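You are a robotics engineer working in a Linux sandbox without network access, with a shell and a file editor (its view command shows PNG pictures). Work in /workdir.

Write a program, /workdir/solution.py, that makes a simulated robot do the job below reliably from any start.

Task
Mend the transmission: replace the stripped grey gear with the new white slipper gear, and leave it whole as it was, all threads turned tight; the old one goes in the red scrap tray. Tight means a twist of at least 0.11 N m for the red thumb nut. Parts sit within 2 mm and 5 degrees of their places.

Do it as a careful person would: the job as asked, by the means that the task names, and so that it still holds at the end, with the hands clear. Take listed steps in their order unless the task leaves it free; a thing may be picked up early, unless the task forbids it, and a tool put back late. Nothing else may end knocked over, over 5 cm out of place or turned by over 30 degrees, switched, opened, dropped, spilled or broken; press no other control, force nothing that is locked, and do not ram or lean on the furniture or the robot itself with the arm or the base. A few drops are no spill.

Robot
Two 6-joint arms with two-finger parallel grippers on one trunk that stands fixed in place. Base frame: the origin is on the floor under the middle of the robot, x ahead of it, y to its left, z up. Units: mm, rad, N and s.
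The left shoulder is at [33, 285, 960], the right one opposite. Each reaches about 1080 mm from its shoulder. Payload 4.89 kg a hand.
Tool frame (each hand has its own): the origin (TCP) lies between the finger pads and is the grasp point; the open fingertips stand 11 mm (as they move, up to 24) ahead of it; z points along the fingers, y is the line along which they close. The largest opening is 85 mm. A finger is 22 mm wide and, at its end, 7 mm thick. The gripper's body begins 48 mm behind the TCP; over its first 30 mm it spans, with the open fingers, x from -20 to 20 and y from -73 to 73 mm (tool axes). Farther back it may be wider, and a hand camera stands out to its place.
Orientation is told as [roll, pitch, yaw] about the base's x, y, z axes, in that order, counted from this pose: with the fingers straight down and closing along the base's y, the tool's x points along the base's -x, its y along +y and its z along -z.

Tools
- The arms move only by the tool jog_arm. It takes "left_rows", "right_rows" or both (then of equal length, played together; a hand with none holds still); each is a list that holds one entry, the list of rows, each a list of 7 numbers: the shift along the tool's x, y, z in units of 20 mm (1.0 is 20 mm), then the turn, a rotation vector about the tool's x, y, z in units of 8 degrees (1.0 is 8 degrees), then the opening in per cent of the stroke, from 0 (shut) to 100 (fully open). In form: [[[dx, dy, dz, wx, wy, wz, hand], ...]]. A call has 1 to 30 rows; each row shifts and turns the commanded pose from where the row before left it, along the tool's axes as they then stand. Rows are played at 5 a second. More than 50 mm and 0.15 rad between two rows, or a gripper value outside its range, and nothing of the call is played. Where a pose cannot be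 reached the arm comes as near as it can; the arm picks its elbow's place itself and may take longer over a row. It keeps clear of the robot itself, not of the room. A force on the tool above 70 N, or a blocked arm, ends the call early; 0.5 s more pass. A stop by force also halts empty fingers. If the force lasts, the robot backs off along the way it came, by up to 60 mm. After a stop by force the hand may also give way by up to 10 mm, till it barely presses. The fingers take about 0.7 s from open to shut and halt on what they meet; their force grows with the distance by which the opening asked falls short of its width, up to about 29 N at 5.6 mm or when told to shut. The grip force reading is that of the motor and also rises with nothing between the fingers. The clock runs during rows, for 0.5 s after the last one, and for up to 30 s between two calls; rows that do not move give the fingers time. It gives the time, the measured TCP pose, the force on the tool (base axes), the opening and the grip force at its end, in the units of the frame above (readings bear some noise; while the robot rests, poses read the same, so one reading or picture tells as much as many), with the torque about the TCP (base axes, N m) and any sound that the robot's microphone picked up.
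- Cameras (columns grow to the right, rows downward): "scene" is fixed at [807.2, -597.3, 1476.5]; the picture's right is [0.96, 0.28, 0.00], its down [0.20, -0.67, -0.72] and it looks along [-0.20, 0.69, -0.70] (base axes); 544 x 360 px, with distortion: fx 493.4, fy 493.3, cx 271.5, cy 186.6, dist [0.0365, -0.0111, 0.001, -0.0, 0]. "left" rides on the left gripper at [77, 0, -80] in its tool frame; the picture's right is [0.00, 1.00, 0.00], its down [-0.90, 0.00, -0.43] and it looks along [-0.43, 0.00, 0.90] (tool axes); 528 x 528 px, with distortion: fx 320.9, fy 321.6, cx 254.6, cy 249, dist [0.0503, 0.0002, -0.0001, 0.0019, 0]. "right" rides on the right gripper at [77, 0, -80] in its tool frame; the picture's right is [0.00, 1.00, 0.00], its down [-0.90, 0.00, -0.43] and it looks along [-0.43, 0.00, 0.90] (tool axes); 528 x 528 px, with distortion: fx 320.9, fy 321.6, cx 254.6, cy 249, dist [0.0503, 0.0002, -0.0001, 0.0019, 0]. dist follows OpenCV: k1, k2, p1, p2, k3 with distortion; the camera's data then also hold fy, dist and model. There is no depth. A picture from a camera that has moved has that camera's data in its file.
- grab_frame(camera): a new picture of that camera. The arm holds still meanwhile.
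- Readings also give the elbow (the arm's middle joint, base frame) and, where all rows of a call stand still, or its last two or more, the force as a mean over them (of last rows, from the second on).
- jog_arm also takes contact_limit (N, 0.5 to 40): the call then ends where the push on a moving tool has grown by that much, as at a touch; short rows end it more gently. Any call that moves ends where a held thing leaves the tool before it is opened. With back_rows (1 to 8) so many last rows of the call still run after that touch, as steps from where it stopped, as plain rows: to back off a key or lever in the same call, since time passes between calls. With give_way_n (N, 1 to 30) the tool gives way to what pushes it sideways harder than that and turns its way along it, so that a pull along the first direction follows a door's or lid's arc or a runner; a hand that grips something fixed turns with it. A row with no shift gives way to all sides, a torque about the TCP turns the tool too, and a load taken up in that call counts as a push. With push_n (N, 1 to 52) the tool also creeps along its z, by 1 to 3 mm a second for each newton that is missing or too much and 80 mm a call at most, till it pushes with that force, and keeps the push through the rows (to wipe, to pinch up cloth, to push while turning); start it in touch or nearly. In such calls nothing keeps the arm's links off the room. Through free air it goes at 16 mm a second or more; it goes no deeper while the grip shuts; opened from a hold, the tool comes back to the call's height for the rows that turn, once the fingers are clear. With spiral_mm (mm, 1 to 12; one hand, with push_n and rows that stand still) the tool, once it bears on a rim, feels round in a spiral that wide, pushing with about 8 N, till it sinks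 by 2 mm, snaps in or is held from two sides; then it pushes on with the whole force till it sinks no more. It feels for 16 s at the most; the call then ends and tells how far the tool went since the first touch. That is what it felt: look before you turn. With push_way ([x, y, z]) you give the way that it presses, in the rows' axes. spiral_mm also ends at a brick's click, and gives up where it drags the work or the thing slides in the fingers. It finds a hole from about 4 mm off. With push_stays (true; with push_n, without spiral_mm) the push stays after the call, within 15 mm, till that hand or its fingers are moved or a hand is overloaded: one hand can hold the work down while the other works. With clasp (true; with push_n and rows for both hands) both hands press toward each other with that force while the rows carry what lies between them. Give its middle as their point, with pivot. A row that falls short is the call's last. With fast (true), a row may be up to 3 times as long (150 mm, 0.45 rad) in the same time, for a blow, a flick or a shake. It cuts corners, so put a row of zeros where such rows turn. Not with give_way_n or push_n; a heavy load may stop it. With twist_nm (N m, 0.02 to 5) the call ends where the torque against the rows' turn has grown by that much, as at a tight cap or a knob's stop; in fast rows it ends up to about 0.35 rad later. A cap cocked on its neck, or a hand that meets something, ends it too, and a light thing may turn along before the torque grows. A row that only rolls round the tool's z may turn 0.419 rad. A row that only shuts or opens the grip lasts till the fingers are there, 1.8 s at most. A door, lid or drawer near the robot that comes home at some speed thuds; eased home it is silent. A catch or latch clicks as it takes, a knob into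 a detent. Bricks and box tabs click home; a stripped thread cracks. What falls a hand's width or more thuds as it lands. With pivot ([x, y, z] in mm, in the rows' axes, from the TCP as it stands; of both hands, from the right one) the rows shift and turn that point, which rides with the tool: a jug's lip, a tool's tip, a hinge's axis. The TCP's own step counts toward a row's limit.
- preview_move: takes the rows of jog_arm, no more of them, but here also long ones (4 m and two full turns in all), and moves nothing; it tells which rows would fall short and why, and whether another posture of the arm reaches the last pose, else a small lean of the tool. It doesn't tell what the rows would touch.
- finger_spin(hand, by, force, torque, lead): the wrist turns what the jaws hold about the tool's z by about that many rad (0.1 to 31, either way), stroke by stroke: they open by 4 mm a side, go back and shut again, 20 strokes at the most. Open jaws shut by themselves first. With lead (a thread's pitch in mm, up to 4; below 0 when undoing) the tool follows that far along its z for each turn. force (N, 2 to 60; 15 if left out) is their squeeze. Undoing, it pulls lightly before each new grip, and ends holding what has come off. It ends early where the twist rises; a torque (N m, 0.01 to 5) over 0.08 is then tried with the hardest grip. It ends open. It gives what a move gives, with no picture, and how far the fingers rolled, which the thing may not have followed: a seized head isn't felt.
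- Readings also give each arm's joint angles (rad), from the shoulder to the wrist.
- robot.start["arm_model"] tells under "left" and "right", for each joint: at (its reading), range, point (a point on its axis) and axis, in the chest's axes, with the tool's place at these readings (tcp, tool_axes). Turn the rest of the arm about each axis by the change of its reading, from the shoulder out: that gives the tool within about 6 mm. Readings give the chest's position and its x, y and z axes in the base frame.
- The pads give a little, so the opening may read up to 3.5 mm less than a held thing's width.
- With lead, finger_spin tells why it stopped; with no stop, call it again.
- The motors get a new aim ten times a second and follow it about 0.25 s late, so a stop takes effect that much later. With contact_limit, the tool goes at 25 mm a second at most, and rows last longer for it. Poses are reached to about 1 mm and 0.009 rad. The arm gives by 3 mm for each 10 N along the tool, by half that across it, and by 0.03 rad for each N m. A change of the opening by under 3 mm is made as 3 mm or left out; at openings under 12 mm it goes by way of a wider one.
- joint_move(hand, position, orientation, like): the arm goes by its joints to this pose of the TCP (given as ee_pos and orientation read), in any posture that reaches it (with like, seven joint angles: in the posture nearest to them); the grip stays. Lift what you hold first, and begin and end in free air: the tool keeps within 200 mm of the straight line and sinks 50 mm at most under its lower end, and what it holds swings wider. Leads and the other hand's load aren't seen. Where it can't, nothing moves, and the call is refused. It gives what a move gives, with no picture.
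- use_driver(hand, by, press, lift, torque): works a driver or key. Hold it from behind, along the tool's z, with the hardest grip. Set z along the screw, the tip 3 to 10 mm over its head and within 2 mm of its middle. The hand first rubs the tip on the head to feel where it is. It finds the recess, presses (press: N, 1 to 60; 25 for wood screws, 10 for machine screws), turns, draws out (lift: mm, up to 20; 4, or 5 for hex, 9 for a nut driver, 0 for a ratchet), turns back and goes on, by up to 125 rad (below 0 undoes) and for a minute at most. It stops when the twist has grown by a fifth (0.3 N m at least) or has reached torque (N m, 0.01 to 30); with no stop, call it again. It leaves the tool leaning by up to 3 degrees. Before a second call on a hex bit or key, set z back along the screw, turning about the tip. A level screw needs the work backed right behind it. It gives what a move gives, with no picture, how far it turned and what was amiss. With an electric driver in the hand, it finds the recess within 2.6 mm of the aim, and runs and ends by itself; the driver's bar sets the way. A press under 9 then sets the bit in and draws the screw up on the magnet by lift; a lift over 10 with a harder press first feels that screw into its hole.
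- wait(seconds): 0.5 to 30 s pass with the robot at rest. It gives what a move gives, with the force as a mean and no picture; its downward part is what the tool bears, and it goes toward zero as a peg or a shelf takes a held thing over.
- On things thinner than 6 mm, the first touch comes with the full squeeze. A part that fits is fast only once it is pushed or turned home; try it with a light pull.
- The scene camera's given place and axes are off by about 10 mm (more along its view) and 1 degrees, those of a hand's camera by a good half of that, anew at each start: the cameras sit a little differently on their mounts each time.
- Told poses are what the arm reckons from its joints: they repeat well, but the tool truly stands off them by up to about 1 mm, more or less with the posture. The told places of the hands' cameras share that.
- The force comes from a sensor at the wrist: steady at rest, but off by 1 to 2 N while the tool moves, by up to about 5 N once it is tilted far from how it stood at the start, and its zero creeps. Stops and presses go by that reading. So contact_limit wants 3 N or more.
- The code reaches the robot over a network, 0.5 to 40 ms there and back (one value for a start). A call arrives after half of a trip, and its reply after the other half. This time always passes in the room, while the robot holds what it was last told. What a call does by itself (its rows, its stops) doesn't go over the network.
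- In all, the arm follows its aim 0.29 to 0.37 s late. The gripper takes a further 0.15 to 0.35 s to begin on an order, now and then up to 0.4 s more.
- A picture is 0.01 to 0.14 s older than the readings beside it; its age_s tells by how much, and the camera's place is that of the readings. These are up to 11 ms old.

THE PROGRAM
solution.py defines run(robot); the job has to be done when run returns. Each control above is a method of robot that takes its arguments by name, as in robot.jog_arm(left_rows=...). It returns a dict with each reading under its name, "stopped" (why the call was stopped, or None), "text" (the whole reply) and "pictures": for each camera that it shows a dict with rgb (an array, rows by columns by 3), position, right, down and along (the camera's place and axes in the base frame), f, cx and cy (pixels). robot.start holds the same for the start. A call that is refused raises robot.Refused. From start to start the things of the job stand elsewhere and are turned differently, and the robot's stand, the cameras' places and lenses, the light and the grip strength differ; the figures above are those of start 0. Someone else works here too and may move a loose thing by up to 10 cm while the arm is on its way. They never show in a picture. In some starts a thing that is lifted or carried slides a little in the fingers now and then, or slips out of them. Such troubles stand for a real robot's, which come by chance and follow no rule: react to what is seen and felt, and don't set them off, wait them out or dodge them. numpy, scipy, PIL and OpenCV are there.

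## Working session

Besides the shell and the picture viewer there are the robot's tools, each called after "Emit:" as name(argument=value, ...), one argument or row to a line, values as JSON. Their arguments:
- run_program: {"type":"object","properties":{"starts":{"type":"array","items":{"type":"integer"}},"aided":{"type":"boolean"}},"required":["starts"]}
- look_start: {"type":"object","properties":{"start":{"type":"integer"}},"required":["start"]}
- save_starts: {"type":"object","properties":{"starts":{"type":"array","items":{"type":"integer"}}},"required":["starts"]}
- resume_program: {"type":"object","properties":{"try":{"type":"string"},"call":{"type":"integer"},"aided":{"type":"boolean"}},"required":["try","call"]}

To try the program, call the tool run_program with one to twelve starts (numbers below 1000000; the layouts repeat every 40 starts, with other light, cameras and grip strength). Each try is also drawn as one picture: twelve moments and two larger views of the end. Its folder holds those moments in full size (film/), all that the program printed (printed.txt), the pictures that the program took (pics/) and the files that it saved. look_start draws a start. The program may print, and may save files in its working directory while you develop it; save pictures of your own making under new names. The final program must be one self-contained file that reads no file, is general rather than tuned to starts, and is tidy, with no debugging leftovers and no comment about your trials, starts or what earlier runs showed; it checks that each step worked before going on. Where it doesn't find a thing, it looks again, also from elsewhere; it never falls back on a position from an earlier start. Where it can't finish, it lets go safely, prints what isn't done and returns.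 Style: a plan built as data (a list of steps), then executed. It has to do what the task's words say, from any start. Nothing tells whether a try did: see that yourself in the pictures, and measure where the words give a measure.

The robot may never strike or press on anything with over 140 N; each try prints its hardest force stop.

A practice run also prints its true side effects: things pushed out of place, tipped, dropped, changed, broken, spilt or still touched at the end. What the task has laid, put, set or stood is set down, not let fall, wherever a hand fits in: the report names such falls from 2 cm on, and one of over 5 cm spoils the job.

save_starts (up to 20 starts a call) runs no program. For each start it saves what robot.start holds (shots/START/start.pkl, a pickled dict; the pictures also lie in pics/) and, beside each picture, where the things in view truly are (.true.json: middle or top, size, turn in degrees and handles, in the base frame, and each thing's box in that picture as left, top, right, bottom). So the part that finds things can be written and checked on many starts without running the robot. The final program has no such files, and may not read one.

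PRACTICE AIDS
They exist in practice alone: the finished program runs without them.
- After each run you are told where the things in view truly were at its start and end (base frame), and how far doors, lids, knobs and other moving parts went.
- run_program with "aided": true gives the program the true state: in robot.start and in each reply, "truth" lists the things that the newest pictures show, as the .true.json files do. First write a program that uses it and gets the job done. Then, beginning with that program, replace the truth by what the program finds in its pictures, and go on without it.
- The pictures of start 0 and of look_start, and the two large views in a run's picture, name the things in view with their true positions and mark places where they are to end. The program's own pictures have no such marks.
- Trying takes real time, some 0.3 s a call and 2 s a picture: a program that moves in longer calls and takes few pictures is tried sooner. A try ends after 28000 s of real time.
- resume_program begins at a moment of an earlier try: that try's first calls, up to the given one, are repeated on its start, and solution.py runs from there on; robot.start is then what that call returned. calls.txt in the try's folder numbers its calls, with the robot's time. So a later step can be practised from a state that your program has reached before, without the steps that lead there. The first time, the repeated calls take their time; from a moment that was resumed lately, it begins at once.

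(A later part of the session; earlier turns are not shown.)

View /tmp/a.png

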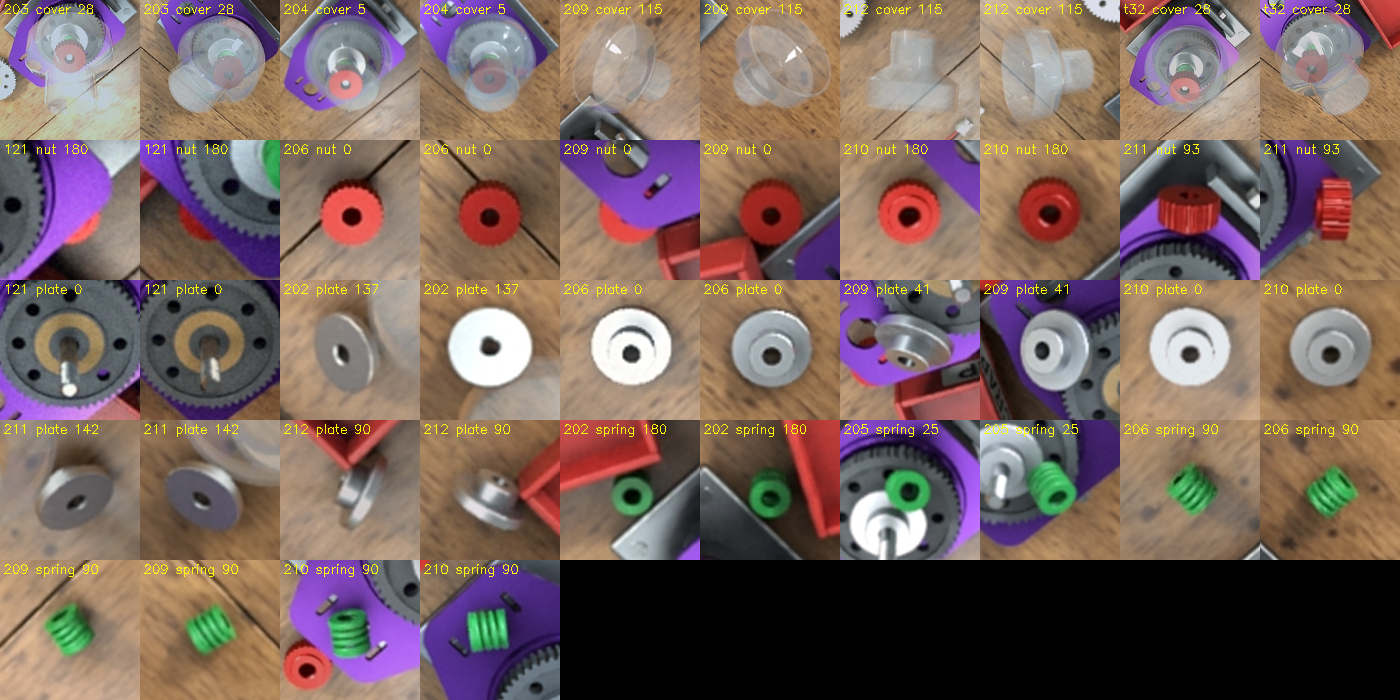

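```bash
cd /workdir; ls; ls dev; wc -l dev/*.py; sed -n 1,330p dev/main.py
```

```text
__pycache__
dev
pics
runs
shots
solution.py
start0
arm.py
cases.pkl
crop.py
det.py
drop.py
e1.py
e10.py
e2.py
e3.py
e4.py
e5.py
e6.py
e7.py
e8.py
e9.py
fix.pkl
fix_cam.pkl
fix_mean.pkl
fix_tool.pkl
lib.py
main.py
mk.sh
mont.py
mount.pkl
pm.py
t1.py
t10.py
t11.py
t12.py
t13.py
t14.py
t15.py
t16.py
t17.py
t18.py
t19.py
t2.py
t20.py
t3.py
t4.py
t5.py
t6.py
t7.py
t8.py
t9.py
tl.py
v1.py
vis.py
wrap.py
    77 dev/arm.py
    18 dev/crop.py
    35 dev/det.py
    28 dev/drop.py
    18 dev/e1.py
   111 dev/e10.py
    24 dev/e2.py
    10 dev/e3.py
     9 dev/e4.py
     9 dev/e5.py
    18 dev/e6.py
    18 dev/e7.py
    20 dev/e8.py
    21 dev/e9.py
    73 dev/lib.py
   972 dev/main.py
    13 dev/mont.py
    21 dev/pm.py
    24 dev/t1.py
    11 dev/t10.py
    35 dev/t11.py
    33 dev/t12.py
    23 dev/t13.py
    14 dev/t14.py
    32 dev/t15.py
    19 dev/t16.py
    23 dev/t17.py
    27 dev/t18.py
    21 dev/t19.py
    18 dev/t2.py
    21 dev/t20.py
    28 dev/t3.py
    12 dev/t4.py
     9 dev/t5.py
    14 dev/t6.py
     7 dev/t7.py
    23 dev/t8.py
    14 dev/t9.py
     7 dev/tl.py
   196 dev/v1.py
   123 dev/vis.py
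    67 dev/wrap.py
  2296 total
"""Mends the transmission: swaps its stripped grey gear for the white one and closes it up again.

Lengths are in mm, angles in rad, forces in N and twists in N m, all in the robot's base frame.
"""
from collections import namedtuple

import cv2
import numpy as np
from scipy.optimize import least_squares
from scipy.spatial.transform import Rotation

BENCH = 750.0                   # height of the bench top
CARRY = BENCH + 92              # a carried part's underside clears the shaft at this height
TRAVEL = BENCH + 130            # the empty hand's TCP clears the whole transmission at this height
OVERVIEW = BENCH + 220          # TCP height for wide looks
OPEN = 85.0
THREAD = 6.0                    # the nut runs this far down the shaft, at 1 mm a turn
TIGHT = 0.11
TRAY_SIZE = (104, 84)
ATTEMPTS = 5

# A ring is a round edge across which a shade is higher (sign 1) or lower (-1) on the inside. Of an outline, only
# the half far from the camera or near to it shows. A look is a set of rings, the least likeness that counts as
# seen and, if given, the colour of the face at a radius and a height. Heights count from the part's underside.
Ring = namedtuple("Ring", "shade radius height sign half", defaults=[0])
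Look = namedtuple("Look", "rings least face", defaults=[None])
FAR, NEAR = 1, -1

# seat: height of its underside over the bench when fitted; width: where it is gripped; tips: height of the
# fingertips over its underside in that grip; loose, held, fitted: its looks on the bench, in the hand, on the shaft.
Part = namedtuple("Part", "name seat height radius width tips loose held fitted")

PAD = (Ring("blue", 11.9, 8, -1), Ring("blue", 7, 8, 1))
GREY_FACE = Look(PAD + (Ring("light", 11.9, 8, 1), Ring("light", 7, 8, -1)), 0.64)
WHITE_FACE = Look(PAD + (Ring("light", 11.9, 8, -1), Ring("light", 7, 8, 1)), 0.55)
COILS = (Ring("red", 6.6, 11.7, -1, FAR), Ring("red", 6.6, 0, -1, NEAR))
KNURL = (Ring("light", 2.8, 10.5, -1), Ring("red", 10.1, 10.5, 1, FAR), Ring("red", 10.1, 0, 1, NEAR))
DOME = (Ring("blue", 16.5, 48.5, 1), Ring("light", 16.5, 48.5, 1), Ring("blue", 31.75, 14, 1, NEAR))

OLD_GEAR = Part("grey gear", 44, 8, 27, 54, 1, GREY_FACE, GREY_FACE, GREY_FACE)
NEW_GEAR = Part("white gear", 44, 8, 27, 54, 1, WHITE_FACE, WHITE_FACE, WHITE_FACE)
PLATE = Part("pressure plate", 52, 10, 14, 16, 4.8,
             Look((Ring("light", 2.8, 9.5, -1), Ring("blue", 14.2, 3, 1), Ring("light", 13.9, 3, 1)), 0.68),
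             Look((Ring("light", 2.9, 10, -1), Ring("light", 7.9, 10, 1)), 0.55),
             Look((Ring("light", 13.9, 3, 1),), 0.25))
SPRING = Part("spring", 62, 12, 7, 13.7, 1.5,
              Look(COILS + (Ring("light", 3.2, 11.7, -1),), 0.7, ("green", 5, 11.7)),
              Look(COILS + (Ring("light", 3.4, 12, -1),), 0.55),
              Look(COILS + (Ring("red", 3.3, 11.7, 1),), 0.5, ("green", 5, 11.7)))
NUT = Part("thumb nut", 74, 11, 10.5, 20.5, 1.5,
           Look(KNURL, 0.7, ("red", 7, 10.5)), Look(KNURL, 0.55), Look(KNURL[1:] + KNURL[1:2], 0.45))
COVER = Part("cover", 39, 51, 32, 32.5, 34,
             Look(DOME + (Ring("blue", 31.75, 14, 1),), 0.44), Look(DOME, 0.25),
             Look((Ring("purple", 32, 6, -1), Ring("light", 16.5, 48.5, 1)), 0.22))
BARE_SHAFT = Look((Ring("purple", 14, 44, -1),), 0.75)
CLOSED_BOX = Look((Ring("red", 10.1, 84.5, 1), Ring("purple", 27.5, 52, -1)), 0.4)


class Setback(Exception):
    """Something did not work this time; the step may be tried again."""


# ---------------------------------------------------------------------------------------------------- pictures

def balanced(rgb):
    """The picture without its colour cast and evenly exposed, going by its grey things and the wooden bench."""
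    rgb = np.array(rgb, np.float32)
    red, green, blue = cv2.split(cv2.resize(rgb, None, fx=0.25, fy=0.25, interpolation=cv2.INTER_AREA) + 1)
    usable = (green > 20) & (np.maximum(red, blue) < 245)
    tints = np.log([(red / green)[usable], (green / blue)[usable]])
    counts, edges, _ = np.histogram2d(*tints, 160, [[-0.8, 0.8]] * 2)
    grey, wood = cv2.GaussianBlur(counts, (0, 0), 3)[:-25, :-32], cv2.GaussianBlur(counts, (0, 0), 5)[25:, 32:]
    cast = edges[list(np.unravel_index((grey * wood).argmax(), grey.shape))]
    bench = green[usable][distance(tints.T, cast + [0.25, 0.32]) < 0.12]
    if len(bench) < 100:
        return rgb
    return rgb * np.float32(np.exp([-cast[0] - 0.03, 0, cast[1]]) * np.clip(130 / np.median(bench), 0.8, 2.0))


class Shot:
    """A picture with its camera. A hand's camera is placed from the TCP by its mount: a shift and a turn."""

    def __init__(self, picture, anchor=None, mount=None):
        self.told_axes = Rotation.from_matrix([picture["right"], picture["down"], picture["along"]]).as_matrix()
        self.anchor = np.array(picture["position"] if anchor is None else anchor, float)
        self.told_mount = np.r_[self.told_axes @ (picture["position"] - self.anchor), 0, 0, 0]
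        self.focal = np.array([picture["f"], picture.get("fy", picture["f"])], float)
        self.middle = np.array([picture["cx"], picture["cy"]], float)
        self.dist = np.array(picture.get("dist", np.zeros(5)), float)
        self.place(self.told_mount if mount is None else mount)
        red, green, blue = cv2.split(cv2.GaussianBlur(balanced(picture["rgb"]), (0, 0), 0.7) + 12)
        self.shades = {"light": np.log(red + green + blue), "red": np.log(red / green),
                       "blue": np.log(blue / red), "purple": np.log(blue / green)}
        brown = (red > 1.02 * green) & (red < 1.55 * green) & (green > 1.05 * blue) & (green < 1.75 * blue)
        usual = np.median(self.shades["blue"][brown]) if brown.any() else 0
        self.masks = {"wood": brown & (red > 50) & (self.shades["blue"] < usual + 0.25),
                      "purple": (blue > 1.4 * green) & (red > 1.1 * green) & (blue > 0.9 * red) & (blue > 60),
                      "red": (red > 1.6 * green) & (red > 1.5 * blue) & (green < 1.3 * blue),
                      "green": (green > 1.15 * red) & (green > 1.1 * blue)}

    def place(self, mount):
        self.position = self.anchor + self.told_axes.T @ mount[:3]
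        self.axes = Rotation.from_rotvec(mount[3:]).as_matrix() @ self.told_axes

    def project(self, points):
        q = (points - self.position) @ self.axes.T
        depth = np.maximum(q[..., 2], 1.0)
        x, y = np.clip(q[..., 0] / depth, -2, 2), np.clip(q[..., 1] / depth, -2, 2)
        k1, k2, p1, p2, k3 = self.dist
        r = x * x + y * y
        scale = 1 + r * (k1 + r * (k2 + r * k3))
        bent = np.stack([x * scale + 2 * p1 * x * y + p2 * (r + 2 * x * x),
                         y * scale + 2 * p2 * x * y + p1 * (r + 2 * y * y)], -1)
        return bent * self.focal + self.middle

    def on_plane(self, pixels, z):
        """Where the rays through these pixels meet the level plane at height z."""
        flat = ((np.array(pixels, float) - self.middle) / self.focal).reshape(-1, 1, 2)
        flat = cv2.undistortPoints(flat, np.eye(3), self.dist).reshape(-1, 2)
        rays = np.c_[flat, np.ones(len(flat))] @ self.axes
        return self.position + rays * ((z - self.position[2]) / np.minimum(rays[:, 2], -1e-3))[:, None]

    def sample(self, image, grid):
        """The image's values at a grid of points in the room (0 outside the picture)."""
        pixels = self.project(grid).astype(np.float32)
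        return cv2.remap(np.asarray(image, np.float32), pixels[..., 0], pixels[..., 1], cv2.INTER_LINEAR)


def heading(angle):
    return np.array([np.cos(angle), np.sin(angle)])


def distance(a, b):
    return np.linalg.norm(np.asarray(a)[..., :2] - np.asarray(b)[..., :2], axis=-1)


def level_grid(centre, cells, cell, z):
    """A level square of points, so many cells to each side of the centre."""
    steps = np.arange(-cells, cells + 1) * cell
    x, y = np.meshgrid(centre[0] + steps, centre[1] + steps, indexing="ij")
    return np.dstack([x, y, np.full(x.shape, float(z))])


def middle_of_peak(places, score, share):
    weight = np.maximum(score - share * score.max(), 0).ravel() + 1e-9
    return weight @ places.reshape(len(weight), -1)[:, :2] / weight.sum()


def likeness(shot, look, centre, z, cells, cell, width):
    """For each place of a grid, how well the look's rings would lie on edges in the picture (1 at best)."""
    places = level_grid(centre, cells, cell, z)[..., :2]
    sight = (places - shot.position[:2]).astype(np.float32)
    size, ways = len(places), [heading(angle) for angle in np.arange(32) * np.pi / 16]

    def reader(image, radius, height):
        border = int(radius / cell) + 1
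        flat = shot.sample(image, level_grid(centre, cells + border, cell, z + height))

        def at(offset):
            i, j = border + np.rint(offset / cell).astype(int)
            return flat[i:i + size, j:j + size]
        return at

    score = np.zeros((size, size), np.float32)
    for ring in look.rings:
        shade = reader(shot.shades[ring.shade], ring.radius + width, ring.height)
        for way in ways:
            step = ring.sign * (shade((ring.radius - width) * way) - shade((ring.radius + width) * way))
            step /= np.sqrt(step * step + 0.015)
            score += 2 * step * (ring.half * (sight @ way) > 0) if ring.half else step
    if look.face:
        colour, radius, height = look.face
        face = reader(shot.masks[colour], radius, height)
        score *= sum(face(radius * way) for way in ways) > 0.3 * len(ways)
    return places, score / (len(ways) * len(look.rings))


def find_round(shot, look, centre, z, span, shun=()):
    """The middle of the thing with this look and its underside at z, within span of the centre; or None."""
    pixel = np.linalg.norm(shot.position - [*centre[:2], z]) / shot.focal[0]
    if span > 2.5:
        cell = float(np.clip(pixel, 1.0, 1.5))
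        places, score = likeness(shot, look, centre, z, int(span / cell) + 1, cell, 1.3 * cell)
        for middle, radius in shun:
            score[distance(places, middle) < radius] = -1
        centre = places.reshape(-1, 2)[score.argmax()]
    places, score = likeness(shot, look, centre, z, int(min(span, 2.5) / 0.2), 0.2, min(1.5 * pixel, 2.0))
    return middle_of_peak(places, score, 0.85) if score.max() >= look.least else None


def find_motor_plate(shot):
    """The middle of the transmission's purple plate, or None."""
    mask = cv2.morphologyEx(shot.masks["purple"].astype(np.uint8), cv2.MORPH_OPEN, np.ones((3, 3)))
    count, labels = cv2.connectedComponents(cv2.dilate(mask, np.ones((5, 5))))
    found = []
    for label in range(1, count):
        rows, columns = np.nonzero((labels == label) & (mask > 0))
        points = shot.on_plane(np.c_[columns, rows], BENCH + COVER.seat)[:, :2].astype(np.float32)
        area = cv2.contourArea(cv2.convexHull(points))
        if 1200 < area < 24000:
            found.append((area, cv2.minAreaRect(points)[0]))
    return np.array(max(found)[1]) if found else None


def find_tray(shot, centre, span):
    """The middle of the scrap tray and the heading of its long sides, even if half of it is hidden; or None."""
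    cell, fits = 2.0, []
    evidence = shot.masks["red"].astype(np.float32) - shot.masks["wood"]
    square = level_grid((0, 0), int((span + 60) / cell), cell, 0)
    angles = np.radians(np.arange(0, 180, 4))
    for angle in angles:
        grid = square @ Rotation.from_euler("z", -angle).as_matrix() + [*centre[:2], BENCH + 13]
        score = cv2.blur(shot.sample(evidence, grid), tuple(int(side / cell) + 3 for side in TRAY_SIZE[::-1]))
        fits.append((score.max(), middle_of_peak(grid, score, 0.98)))
    scores = np.array([fit[0] for fit in fits])
    if scores.max() < 0.25:
        return None
    doubled = middle_of_peak(heading(2 * angles).T, scores, 0.97)
    return fits[scores.argmax()][1], np.arctan2(doubled[1], doubled[0]) / 2


def summit(score):
    """The place of a map's highest value, to a fraction of a cell, and that value (-1 if on the border)."""
    i, j = np.unravel_index(np.argmax(score), score.shape)
    if not (0 < i < score.shape[0] - 1 and 0 < j < score.shape[1] - 1):
        return np.array([i, j], float), -1.0
    around = score[i - 1:i + 2, j - 1:j + 2].astype(float)
    slope = np.array([around[2, 1] - around[0, 1], around[1, 2] - around[1, 0]]) / 2
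    cross = (around[2, 2] + around[0, 0] - around[0, 2] - around[2, 0]) / 4
    curve = np.array([[around[2, 1] + around[0, 1] - 2 * around[1, 1], cross],
                      [cross, around[1, 2] + around[1, 0] - 2 * around[1, 1]]])
    return np.array([i, j]) - np.clip(np.linalg.pinv(curve) @ slope, -1, 1), float(score[i, j])


def grain_matches(shots, centre, search):
    """For each two pictures, the pairs of pixels that show the same bit of the bench's grain."""
    cell, size = 0.8, 16
    grid = level_grid(centre, 280, cell, BENCH)
    grain, usable = [], []
    for shot in shots:
        flat = shot.sample(shot.shades["light"], grid)
        grain.append(cv2.GaussianBlur(flat, (0, 0), 0.8) - cv2.GaussianBlur(flat, (0, 0), 5))
        near = distance(grid, shot.position) < 1.3 * (shot.position[2] - BENCH)
        usable.append(cv2.blur(shot.sample(shot.masks["wood"], grid) * near, (2 * size + 12,) * 2) > 0.95)
    span = size + search
    spots = [(i, j) for i in range(span, len(grid) - span, 24) for j in range(span, len(grid) - span, 24)]
    matches = []
    for a in range(len(shots)):
        for b in range(a):
            pairs = []
            for i, j in spots:
                if usable[a][i, j] and usable[b][i, j]:
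                    peak, best = summit(cv2.matchTemplate(grain[b][i - span:i + span + 1, j - span:j + span + 1],
                                                          grain[a][i - size:i + size + 1, j - size:j + size + 1],
                                                          cv2.TM_CCOEFF_NORMED))
                    if best > 0.5:
                        pairs.append([grid[i, j], grid[i, j] + [*((peak - search) * cell), 0]])
            if pairs:
                pairs = np.array(pairs)
                matches.append((shots[a], shots[b], shots[a].project(pairs[:, 0]), shots[b].project(pairs[:, 1])))
    return matches


def fit_mount(shots, centre):
    """The camera's mount that makes the bench's grain agree between the pictures; None if none does."""
    told = shots[0].told_mount
    spread = np.array([6.0] * 3 + [0.012] * 3)

    def misfit(trial, matches):
        for shot in shots:
            shot.place(trial)
        gaps = [(a.on_plane(p, BENCH) - b.on_plane(q, BENCH))[:, :2].ravel() for a, b, p, q in matches]
        return np.concatenate(gaps + [0.1 * (trial - told) / spread])

    mount = told
    for search, tolerance in ((36, 1.0), (5, 0.2), (3, 0.15)):
        matches = grain_matches(shots, centre, search)
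        if sum(len(match[2]) for match in matches) < 60:
            return None
        mount = least_squares(misfit, mount, args=(matches,), loss="cauchy", f_scale=tolerance, x_scale=spread).x
        rest = np.median(np.abs(misfit(mount, matches)))
    return mount if rest < 0.35 and np.all(np.abs(mount - told) < 5 * spread) else None


class BenchMap:
    """Where the bench has been seen to be bare."""
    CELLS, CELL = 220, 2.0

    def __init__(self, centre):
        self.grid = level_grid(centre, self.CELLS, self.CELL, BENCH)
        self.bare = np.zeros(self.grid.shape[:2], bool)
        self.blocked = distance(self.grid, centre) < 45

    def add(self, shot):
        """Adds what the camera of an open hand sees, leaving out where the fingers are in its picture."""
        aside, down = np.moveaxis((shot.project(self.grid) - shot.middle) / shot.focal, -1, 0)
        clear = (down < 0.1) | (down < 0.6) & (np.abs(aside) < 0.25)
        steep = distance(self.grid, shot.position) < 1.2 * (shot.position[2] - BENCH)
        self.bare |= clear & steep & (cv2.blur(shot.sample(shot.masks["wood"], self.grid), (5, 5)) > 0.7)

    def add_motor_plate(self, shot):
        purple = shot.sample(shot.masks["purple"], self.grid + [0, 0, COVER.seat])
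        self.blocked |= cv2.blur(purple, (3, 3)) > 0.9

    def disc(self, centre, radius):
        return distance(self.grid, centre) < radius

    def room(self, discs):
        """For each cell, the way to the nearest thing, counting these discs as things."""
        free = self.bare & ~self.blocked
        for centre, radius in discs:
            free &= ~self.disc(centre, radius)
        return self.CELL * cv2.distanceTransform(np.pad(free, 1).astype(np.uint8), cv2.DIST_L2, 5)[1:-1, 1:-1]

    def cell_of(self, point):
        return tuple(np.clip(np.rint((point - self.grid[0, 0, :2]) / self.CELL).astype(int), 0, 2 * self.CELLS))


# -------------------------------------------------------------------------------------------------------- arms

def tool_axes(yaw, pitch=0.0):
    """Fingers down, turned about the vertical by yaw and then leant about their closing line by pitch."""
    return Rotation.from_euler("ZY", [yaw, pitch]).as_matrix() @ np.diag([-1.0, 1.0, -1.0])


def grip_height(part, underside):
    """The TCP's height when it grips the part; the fingertips stand farther ahead the more they are shut."""
    return underside + part.tips + np.interp(part.width, [21, 30, 42.5, 54.4], [24, 23.5, 22, 19.8])
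```

```bash
cd /workdir; sed -n 330,680p dev/main.py
```

```text
class Arm:
    """One arm, moved in the base frame. It keeps track of the commanded pose, which jog_arm's rows start from."""

    def __init__(self, robot, side):
        self.robot, self.side = robot, side
        model = robot.start["arm_model"][side]
        self.base = np.add(model["point"][0][:2], robot.start["chest position"][:2])
        self.wrist_sign = np.sign(model["axis"][-1][2])
        self.mount, self.sightings = None, []
        self.opening, self.pitch, self.heard = OPEN, 0.0, ""
        self.read(robot.start)
        self.aim_where_it_is()

    def read(self, reply):
        def reading(name):
            return np.array(reply[f"{self.side}_{name}"], float)

        self.position, self.joints = reading("ee_pos"), reading("joint angles")
        self.axes = Rotation.from_euler("xyz", reading("orientation")).as_matrix() @ tool_axes(0)
        self.lift, self.twist = reading("ft_force")[2], reading("wrist_torque")[2]
        self.gap, self.squeeze = float(reading("finger_gap")), float(reading("finger_force"))
        self.heard += "".join(line for line in reply["text"].splitlines() if line.startswith("heard"))

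    def aim_where_it_is(self):
        self.aim, self.aim_axes = self.position.copy(), self.axes.copy()
        rough = self.wrist_sign * (self.joints[-1] - self.joints[0])
        exact = np.arctan2(-self.axes[0, 1], self.axes[1, 1])
        self.yaw = rough + (exact - rough + np.pi) % (2 * np.pi) - np.pi

    @property
    def shaft(self):
        """The shaft's place as this arm has seen it."""
        return np.mean(self.sightings, axis=0)

    def yaw_range(self):
        middle = self.yaw - self.wrist_sign * self.joints[-1]
        return middle - 2.85, middle + 2.85

    def margin(self, places, z):
        """How far these places lie inside the reach of the upright hand at this height."""
        return np.hypot(np.sqrt(815.0 ** 2 - (z - 718.0) ** 2) + 100, 133) - distance(places, self.base)

    def within(self, place, z, spare=10):
        """The point at this height that is nearest to the place and can be reached."""
        inward = (self.base - place[:2]) / distance(self.base, place)
        return [*(place[:2] + inward * max(0, spare - self.margin(place, z))), z]

    def holds(self, part):
        return abs(self.gap - part.width) < 4 and self.squeeze > 10

    def move(self, *legs, **options):
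        """Goes along straight legs; False if it was stopped on the way.

        A leg may give: to, z or dz, yaw, pitch, gap (mm), step (mm a row) and rest (still rows at its end).
        """
        rows, point, axes, yaw, pitch = [], self.aim, self.aim_axes, self.yaw, self.pitch
        upright_only = True
        for leg in legs:
            self.opening = leg.get("gap", self.opening)
            hand = min(100.0, 100 * self.opening / OPEN)
            goal = np.r_[leg.get("to", []), point[len(leg.get("to", [])):]]
            goal[2] = leg.get("z", goal[2]) + leg.get("dz", 0)
            start, shift = point, goal - point
            turn = np.array([leg.get("yaw", yaw) - yaw, leg.get("pitch", pitch) - pitch])
            rolls = not shift.any() and not turn[1] and not pitch and np.allclose(axes, tool_axes(yaw), atol=1e-9)
            upright_only &= not shift[:2].any() and not turn.any()
            count = int(np.ceil(max(np.linalg.norm(shift) / leg.get("step", 45),
                                    np.linalg.norm(turn) / (0.41 if rolls else 0.13), 1e-9)))
            for share in np.arange(1, count + 1) / count:
                new_point, new_axes = start + share * shift, tool_axes(*([yaw, pitch] + share * turn))
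                rotation = Rotation.from_matrix(axes.T @ new_axes).as_rotvec() / np.radians(8)
                rows.append(np.r_[axes.T @ (new_point - point) / 20, rotation, hand].round(7).tolist())
                point, axes = new_point, new_axes
            rows += [[0] * 6 + [hand]] * leg.get("rest", 0)
            yaw, pitch = yaw + turn[0], pitch + turn[1]
        for first in range(0, len(rows), 30):
            reply = self.robot.jog_arm(**{f"{self.side}_rows": [rows[first:first + 30]]}, **options)
            self.read(reply)
            if reply["stopped"]:
                if upright_only and "lies on the row's line" in reply["text"]:
                    self.aim, self.aim_axes = np.array([*point[:2], self.position[2]]), axes
                else:
                    self.settle()
                return False
        self.aim, self.aim_axes, self.yaw, self.pitch = point, axes, yaw, pitch
        return True

    def go(self, *legs, **options):
        """A move that has to get through."""
        if not self.move(*legs, **options):
            raise Setback("a move was stopped on its way")

    def settle(self):
        """After a stop: lets the arm come to rest on its new commanded pose, and takes that over."""
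        self.read(self.robot.wait(seconds=0.8))
        self.aim_where_it_is()

    def centre_on(self, place):
        """Brings the measured TCP over the place, each time from the same side because of the joints' play."""
        for _ in range(3):
            error = place - self.position[:2]
            if np.linalg.norm(error) < 0.35:
                return
            goal = self.aim[:2] + np.clip(error, -8, 8)
            self.go(dict(to=goal + [0, 2], dz=4), dict(to=goal, dz=-4))

    def feel_round(self, push):
        """Presses down and feels for the hole in a spiral."""
        still = [0] * 6 + [100 * self.opening / OPEN]
        self.read(self.robot.jog_arm(**{f"{self.side}_rows": [[still, still]]}, push_n=push, spiral_mm=4))
        self.settle()

    def look(self):
        return Shot(self.robot.grab_frame(camera=self.side)["pictures"][self.side], self.position, self.mount)


# ----------------------------------------------------------------------------------------------------- the job

class Job:
    """What is known of the work, and the steps of the plan. Each step first looks how things stand."""

    def __init__(self, robot):
        self.robot = robot
        self.arms = [Arm(robot, side) for side in ("left", "right")]
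        self.arm = self.shaft = self.map = self.tray = self.held = None
        self.places = {}            # where the loose parts were last seen
        self.nut_rise = 0.0         # how far the nut stands over its seat

    # Choosing and preparing an arm

    def stand_aside(self, arm):
        arm.go(dict(z=max(arm.aim[2], OVERVIEW - 40)), dict(yaw=0),
               dict(to=[arm.base[0] + 390, np.sign(arm.base[1]) * 450, BENCH + 330], rest=1))

    def use(self, *points):
        """Takes an arm that reaches the shaft and these points (x, y, z), with its camera calibrated."""
        def margin(arm):
            return min(arm.margin(point, point[2]) for point in (*points, [*self.shaft, CARRY + 30]))

        if self.arm is None or margin(self.arm) < 20:
            best = max(self.arms, key=margin)
            if best is not self.arm:
                self.stand_aside(next(arm for arm in self.arms if arm is not best))
                self.arm = best
                best.go(dict(to=best.within(self.shaft, OVERVIEW), yaw=0, gap=OPEN, rest=1))
        if self.arm.mount is None:
            self.calibrate()
        if not self.arm.sightings:
            self.inspect_shaft()
        return self.arm

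    def calibrate(self):
        """Looks at the transmission from several sides; that gives the camera's mount and the free bench."""
        arm, shots = self.arm, []
        views = [(0, OVERVIEW, 0), (70, OVERVIEW, 1.6), (0, TRAVEL, 1.6),
                 (-70, OVERVIEW, -1.6), (0, TRAVEL, -1.6), (0, TRAVEL, 0)]
        for aside, z, yaw in views:
            arm.go(dict(to=arm.within(self.shaft + [-abs(aside) / 2, aside], z), yaw=yaw, gap=OPEN, rest=1))
            shots.append(arm.look())
            if self.map is None and z == OVERVIEW:
                self.shaft = first_found(find_round(shots[-1], CLOSED_BOX, self.shaft, BENCH, 80), self.shaft)
        mount = fit_mount(shots, self.shaft)
        if mount is None:
            raise Setback("the hand's camera could not be calibrated")
        if self.map is None:
            seen = [find_round(shot, CLOSED_BOX, self.shaft, BENCH, 60) for shot in shots]
            seen = [place for place in seen if place is not None]
            if len(seen) < 2:
                raise Setback("the transmission is not to be seen")
            self.shaft = np.median(seen, axis=0)
            self.map = BenchMap(self.shaft)
        arm.mount = mount
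        for shot in shots:
            self.map.add(shot)
            self.map.add_motor_plate(shot)

    # Finding things

    def scene(self):
        return Shot(self.robot.grab_frame(camera="scene")["pictures"]["scene"])

    def rise(self):
        self.arm.go(dict(z=max(self.arm.aim[2], TRAVEL), step=25))

    def hover(self, place, z, yaw=0.0):
        """Takes the empty hand over a place and looks."""
        arm = self.arm
        point = arm.within(place, z)
        if arm.aim[2] < TRAVEL and distance(arm.aim, place) > 5:
            self.rise()
        if abs(arm.yaw - yaw) > 0.5 and distance(arm.aim, place) < 5 or abs(arm.yaw) > 2.2:
            arm.go(dict(yaw=yaw))
        arm.go(dict(to=point[:2], z=max(z, arm.aim[2]), yaw=yaw, gap=OPEN), dict(z=z, rest=1))
        shot = arm.look()
        self.map.add(shot)
        return shot

    def wide_looks(self, place):
        """Pictures from ever wider around a place, each with the middle and the span of what it shows."""
        for z, yaw in ((TRAVEL, 0.0), (TRAVEL, 1.6), (OVERVIEW, 1.6), (OVERVIEW, -1.6)):
            yield self.hover(place, z, yaw), place, 200
        self.stand_aside(self.arm)
        yield self.scene(), self.shaft, 400
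        for angle in np.arange(6) * np.pi / 3:
            yield self.hover(self.shaft + 200 * heading(angle), OVERVIEW), self.shaft + 200 * heading(angle), 220

    def inspect_shaft(self):
        """The topmost part on the shaft (None if it is bare); also notes exactly where the shaft is."""
        arm = self.arm
        for yaw in (0.0, 1.2, -1.2):
            shot = self.hover(arm.shaft if arm.sightings else self.shaft, TRAVEL - 10, yaw)
            looks = [(part, part.fitted, part.seat + self.nut_rise * (part is NUT))
                     for part in (NUT, SPRING, OLD_GEAR, NEW_GEAR)]
            for part, look, seat in looks + [(None, BARE_SHAFT, 0), (PLATE, PLATE.fitted, PLATE.seat)]:
                place = find_round(shot, look, self.shaft, BENCH + seat, 4)
                if place is None:
                    continue
                if part is NUT and find_round(shot, COVER.fitted, place, BENCH + COVER.seat, 0.6) is not None:
                    part = COVER
                if not arm.sightings or part in (None, COVER, OLD_GEAR, NEW_GEAR):
                    arm.sightings += [place] * (3 if part is None else 1)
                return part
        raise Setback("what is on the shaft cannot be made out")

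    def other_things(self, part):
        """Discs that the other loose parts and the tray take up."""
        discs = [(place, other.radius) for other, place in self.places.items() if other is not part]
        return discs + [(self.tray[0], 56)] * (self.tray is not None and part is not OLD_GEAR)

    def see(self, part, shot, centre, span):
        """Looks for a loose part in a picture and notes its place."""
        shun = [(place, 0.8 * radius) for place, radius in self.other_things(part)] + [(self.shaft, 25)]
        place = find_round(shot, part.loose, centre, BENCH, span, shun)
        if place is not None:
            self.places[part] = place
        return place is not None

    def seek(self, part):
        for shot, centre, span in self.wide_looks(self.places.get(part, self.shaft)):
            if self.see(part, shot, centre, span):
                return
        raise Setback(f"the {part.name} is not to be seen")

    def seek_tray(self):
        for shot, centre, span in self.wide_looks(self.shaft):
            self.tray = find_tray(shot, centre, span)
            if self.tray:
                return
        raise Setback("the scrap tray is not to be seen")

    def free_spot(self, part):
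        """A bare place near the transmission, well within reach and with room for the fingers."""
        grid = self.map.grid
        room = self.map.room([(place, radius + 10) for place, radius in self.other_things(part)]) - part.radius
        way, margin = distance(grid, self.shaft), self.arm.margin(grid, TRAVEL)
        worth = 8 * np.minimum(room, 45) - way + 0.5 * np.minimum(margin, 120)
        worth[(room < 12) | (way < 115) | (margin < 25)] = -np.inf
        if np.isinf(worth.max()):
            raise Setback(f"there is no free place for the {part.name}")
        return grid.reshape(-1, 3)[worth.argmax(), :2]

    def grip_yaw(self, part, place, choices=np.arange(-11, 12) * 0.2):
        """The turn of the hand that keeps fingers, body and camera best clear of the things around."""
        room = self.map.room(self.other_things(part))
        tall = [(self.shaft, 45)] + [(at, 25) for other, at in self.places.items() if other is COVER is not part]

        def worth(yaw):
            ahead, across = -heading(yaw), heading(yaw + np.pi / 2)
            fingers = min(room[self.map.cell_of(place + side * (part.width / 2 + 14) * across + edge * ahead)]
                          for side in (-1, 1) for edge in (-8, 8))
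            body = min(distance(place + offset, at) - radius for at, radius in tall
                       for offset in (55 * across, -55 * across, 45 * ahead, 85 * ahead))
            return 3 * min(fingers, 16) + min(body, 35) - 3 * abs(yaw)

        return max(choices, key=worth)

    # Handling parts

    def carry(self, *legs, **options):
        """Moves with the held part and checks that it is still there; False if the move was stopped."""
        part, arm = self.held, self.arm
        done = arm.move(*legs, **options)
        self.places[part] = arm.position[:2]
        if not arm.holds(part):
            self.held = None
            raise Setback(f"the {part.name} slipped out")
        if not done and not options:
            raise Setback("a move was stopped on its way")
        return done

    def reach_for(self, part, place, underside):
        """Lowers the fingers round a part."""
        arm, z = self.arm, grip_height(part, underside)
        arm.go(dict(to=place, gap=part.width + 14))
        arm.centre_on(place)
        if not arm.move(dict(z=z, step=5), contact_limit=5) and arm.position[2] > z + 2:
            raise Setback(f"the fingers met something on their way to the {part.name}")

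    def grip(self, part):
        self.arm.go(dict(gap=0))
        if not self.arm.holds(part):
            raise Setback(f"the fingers missed the {part.name}")

    def lift(self, part):
        """Lifts the gripped part to the carrying height, gently at first."""
        self.held = part
        self.carry(dict(dz=6, step=2), dict(z=grip_height(part, CARRY), step=12))

    def let_go(self, part, wider=14):
        self.held = None
        self.arm.go(dict(gap=part.width + wider), dict(dz=max(35, part.height), step=15))

    def lift_off(self, part):
        """Takes the topmost part off the shaft."""
        self.reach_for(part, self.arm.shaft, BENCH + part.seat + self.nut_rise * (part is NUT))
        if part is NUT:
            self.unscrew()
        else:
            self.grip(part)
        self.lift(part)

    def pick_up(self, part):
        """Takes a part from the bench, looking again on the way in case it has been moved."""
        z = grip_height(part, BENCH)
        for _ in range(8):
            expected = self.places[part]
            arm = self.use([*expected, z + 40])
            if not self.see(part, self.hover(expected, TRAVEL, self.grip_yaw(part, expected)), expected, 140):
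                self.seek(part)
                continue
            place = self.places[part]
            if distance(place, expected) > 8:
                continue
            if arm.margin(place, z + 40) < 2:
                raise Setback(f"the {part.name} is out of reach")
            self.map.bare |= self.map.disc(place, part.radius + 8)
            arm.go(dict(to=arm.within(place, z + 65, 2), yaw=self.grip_yaw(part, place), gap=part.width + 14))
            arm.go(dict(to=place, z=z + part.height - part.tips + 14, step=5, rest=1), contact_limit=7)
            if self.see(part, arm.look(), place, 100) and distance(self.places[part], place) < 3:
                self.reach_for(part, self.places[part], BENCH)
                self.grip(part)
                self.lift(part)
                return
        raise Setback(f"the {part.name} does not stay where it is seen")

    def set_down(self, part, floor, wider=14):
        """Lowers the held part until it touches the floor, and lets go."""
        arm, z = self.arm, grip_height(part, floor)
        self.carry(dict(z=z + 28, step=25))
        self.carry(dict(z=z + 8, step=5), dict(z=z - 6, step=2.5), contact_limit=3.5)
```

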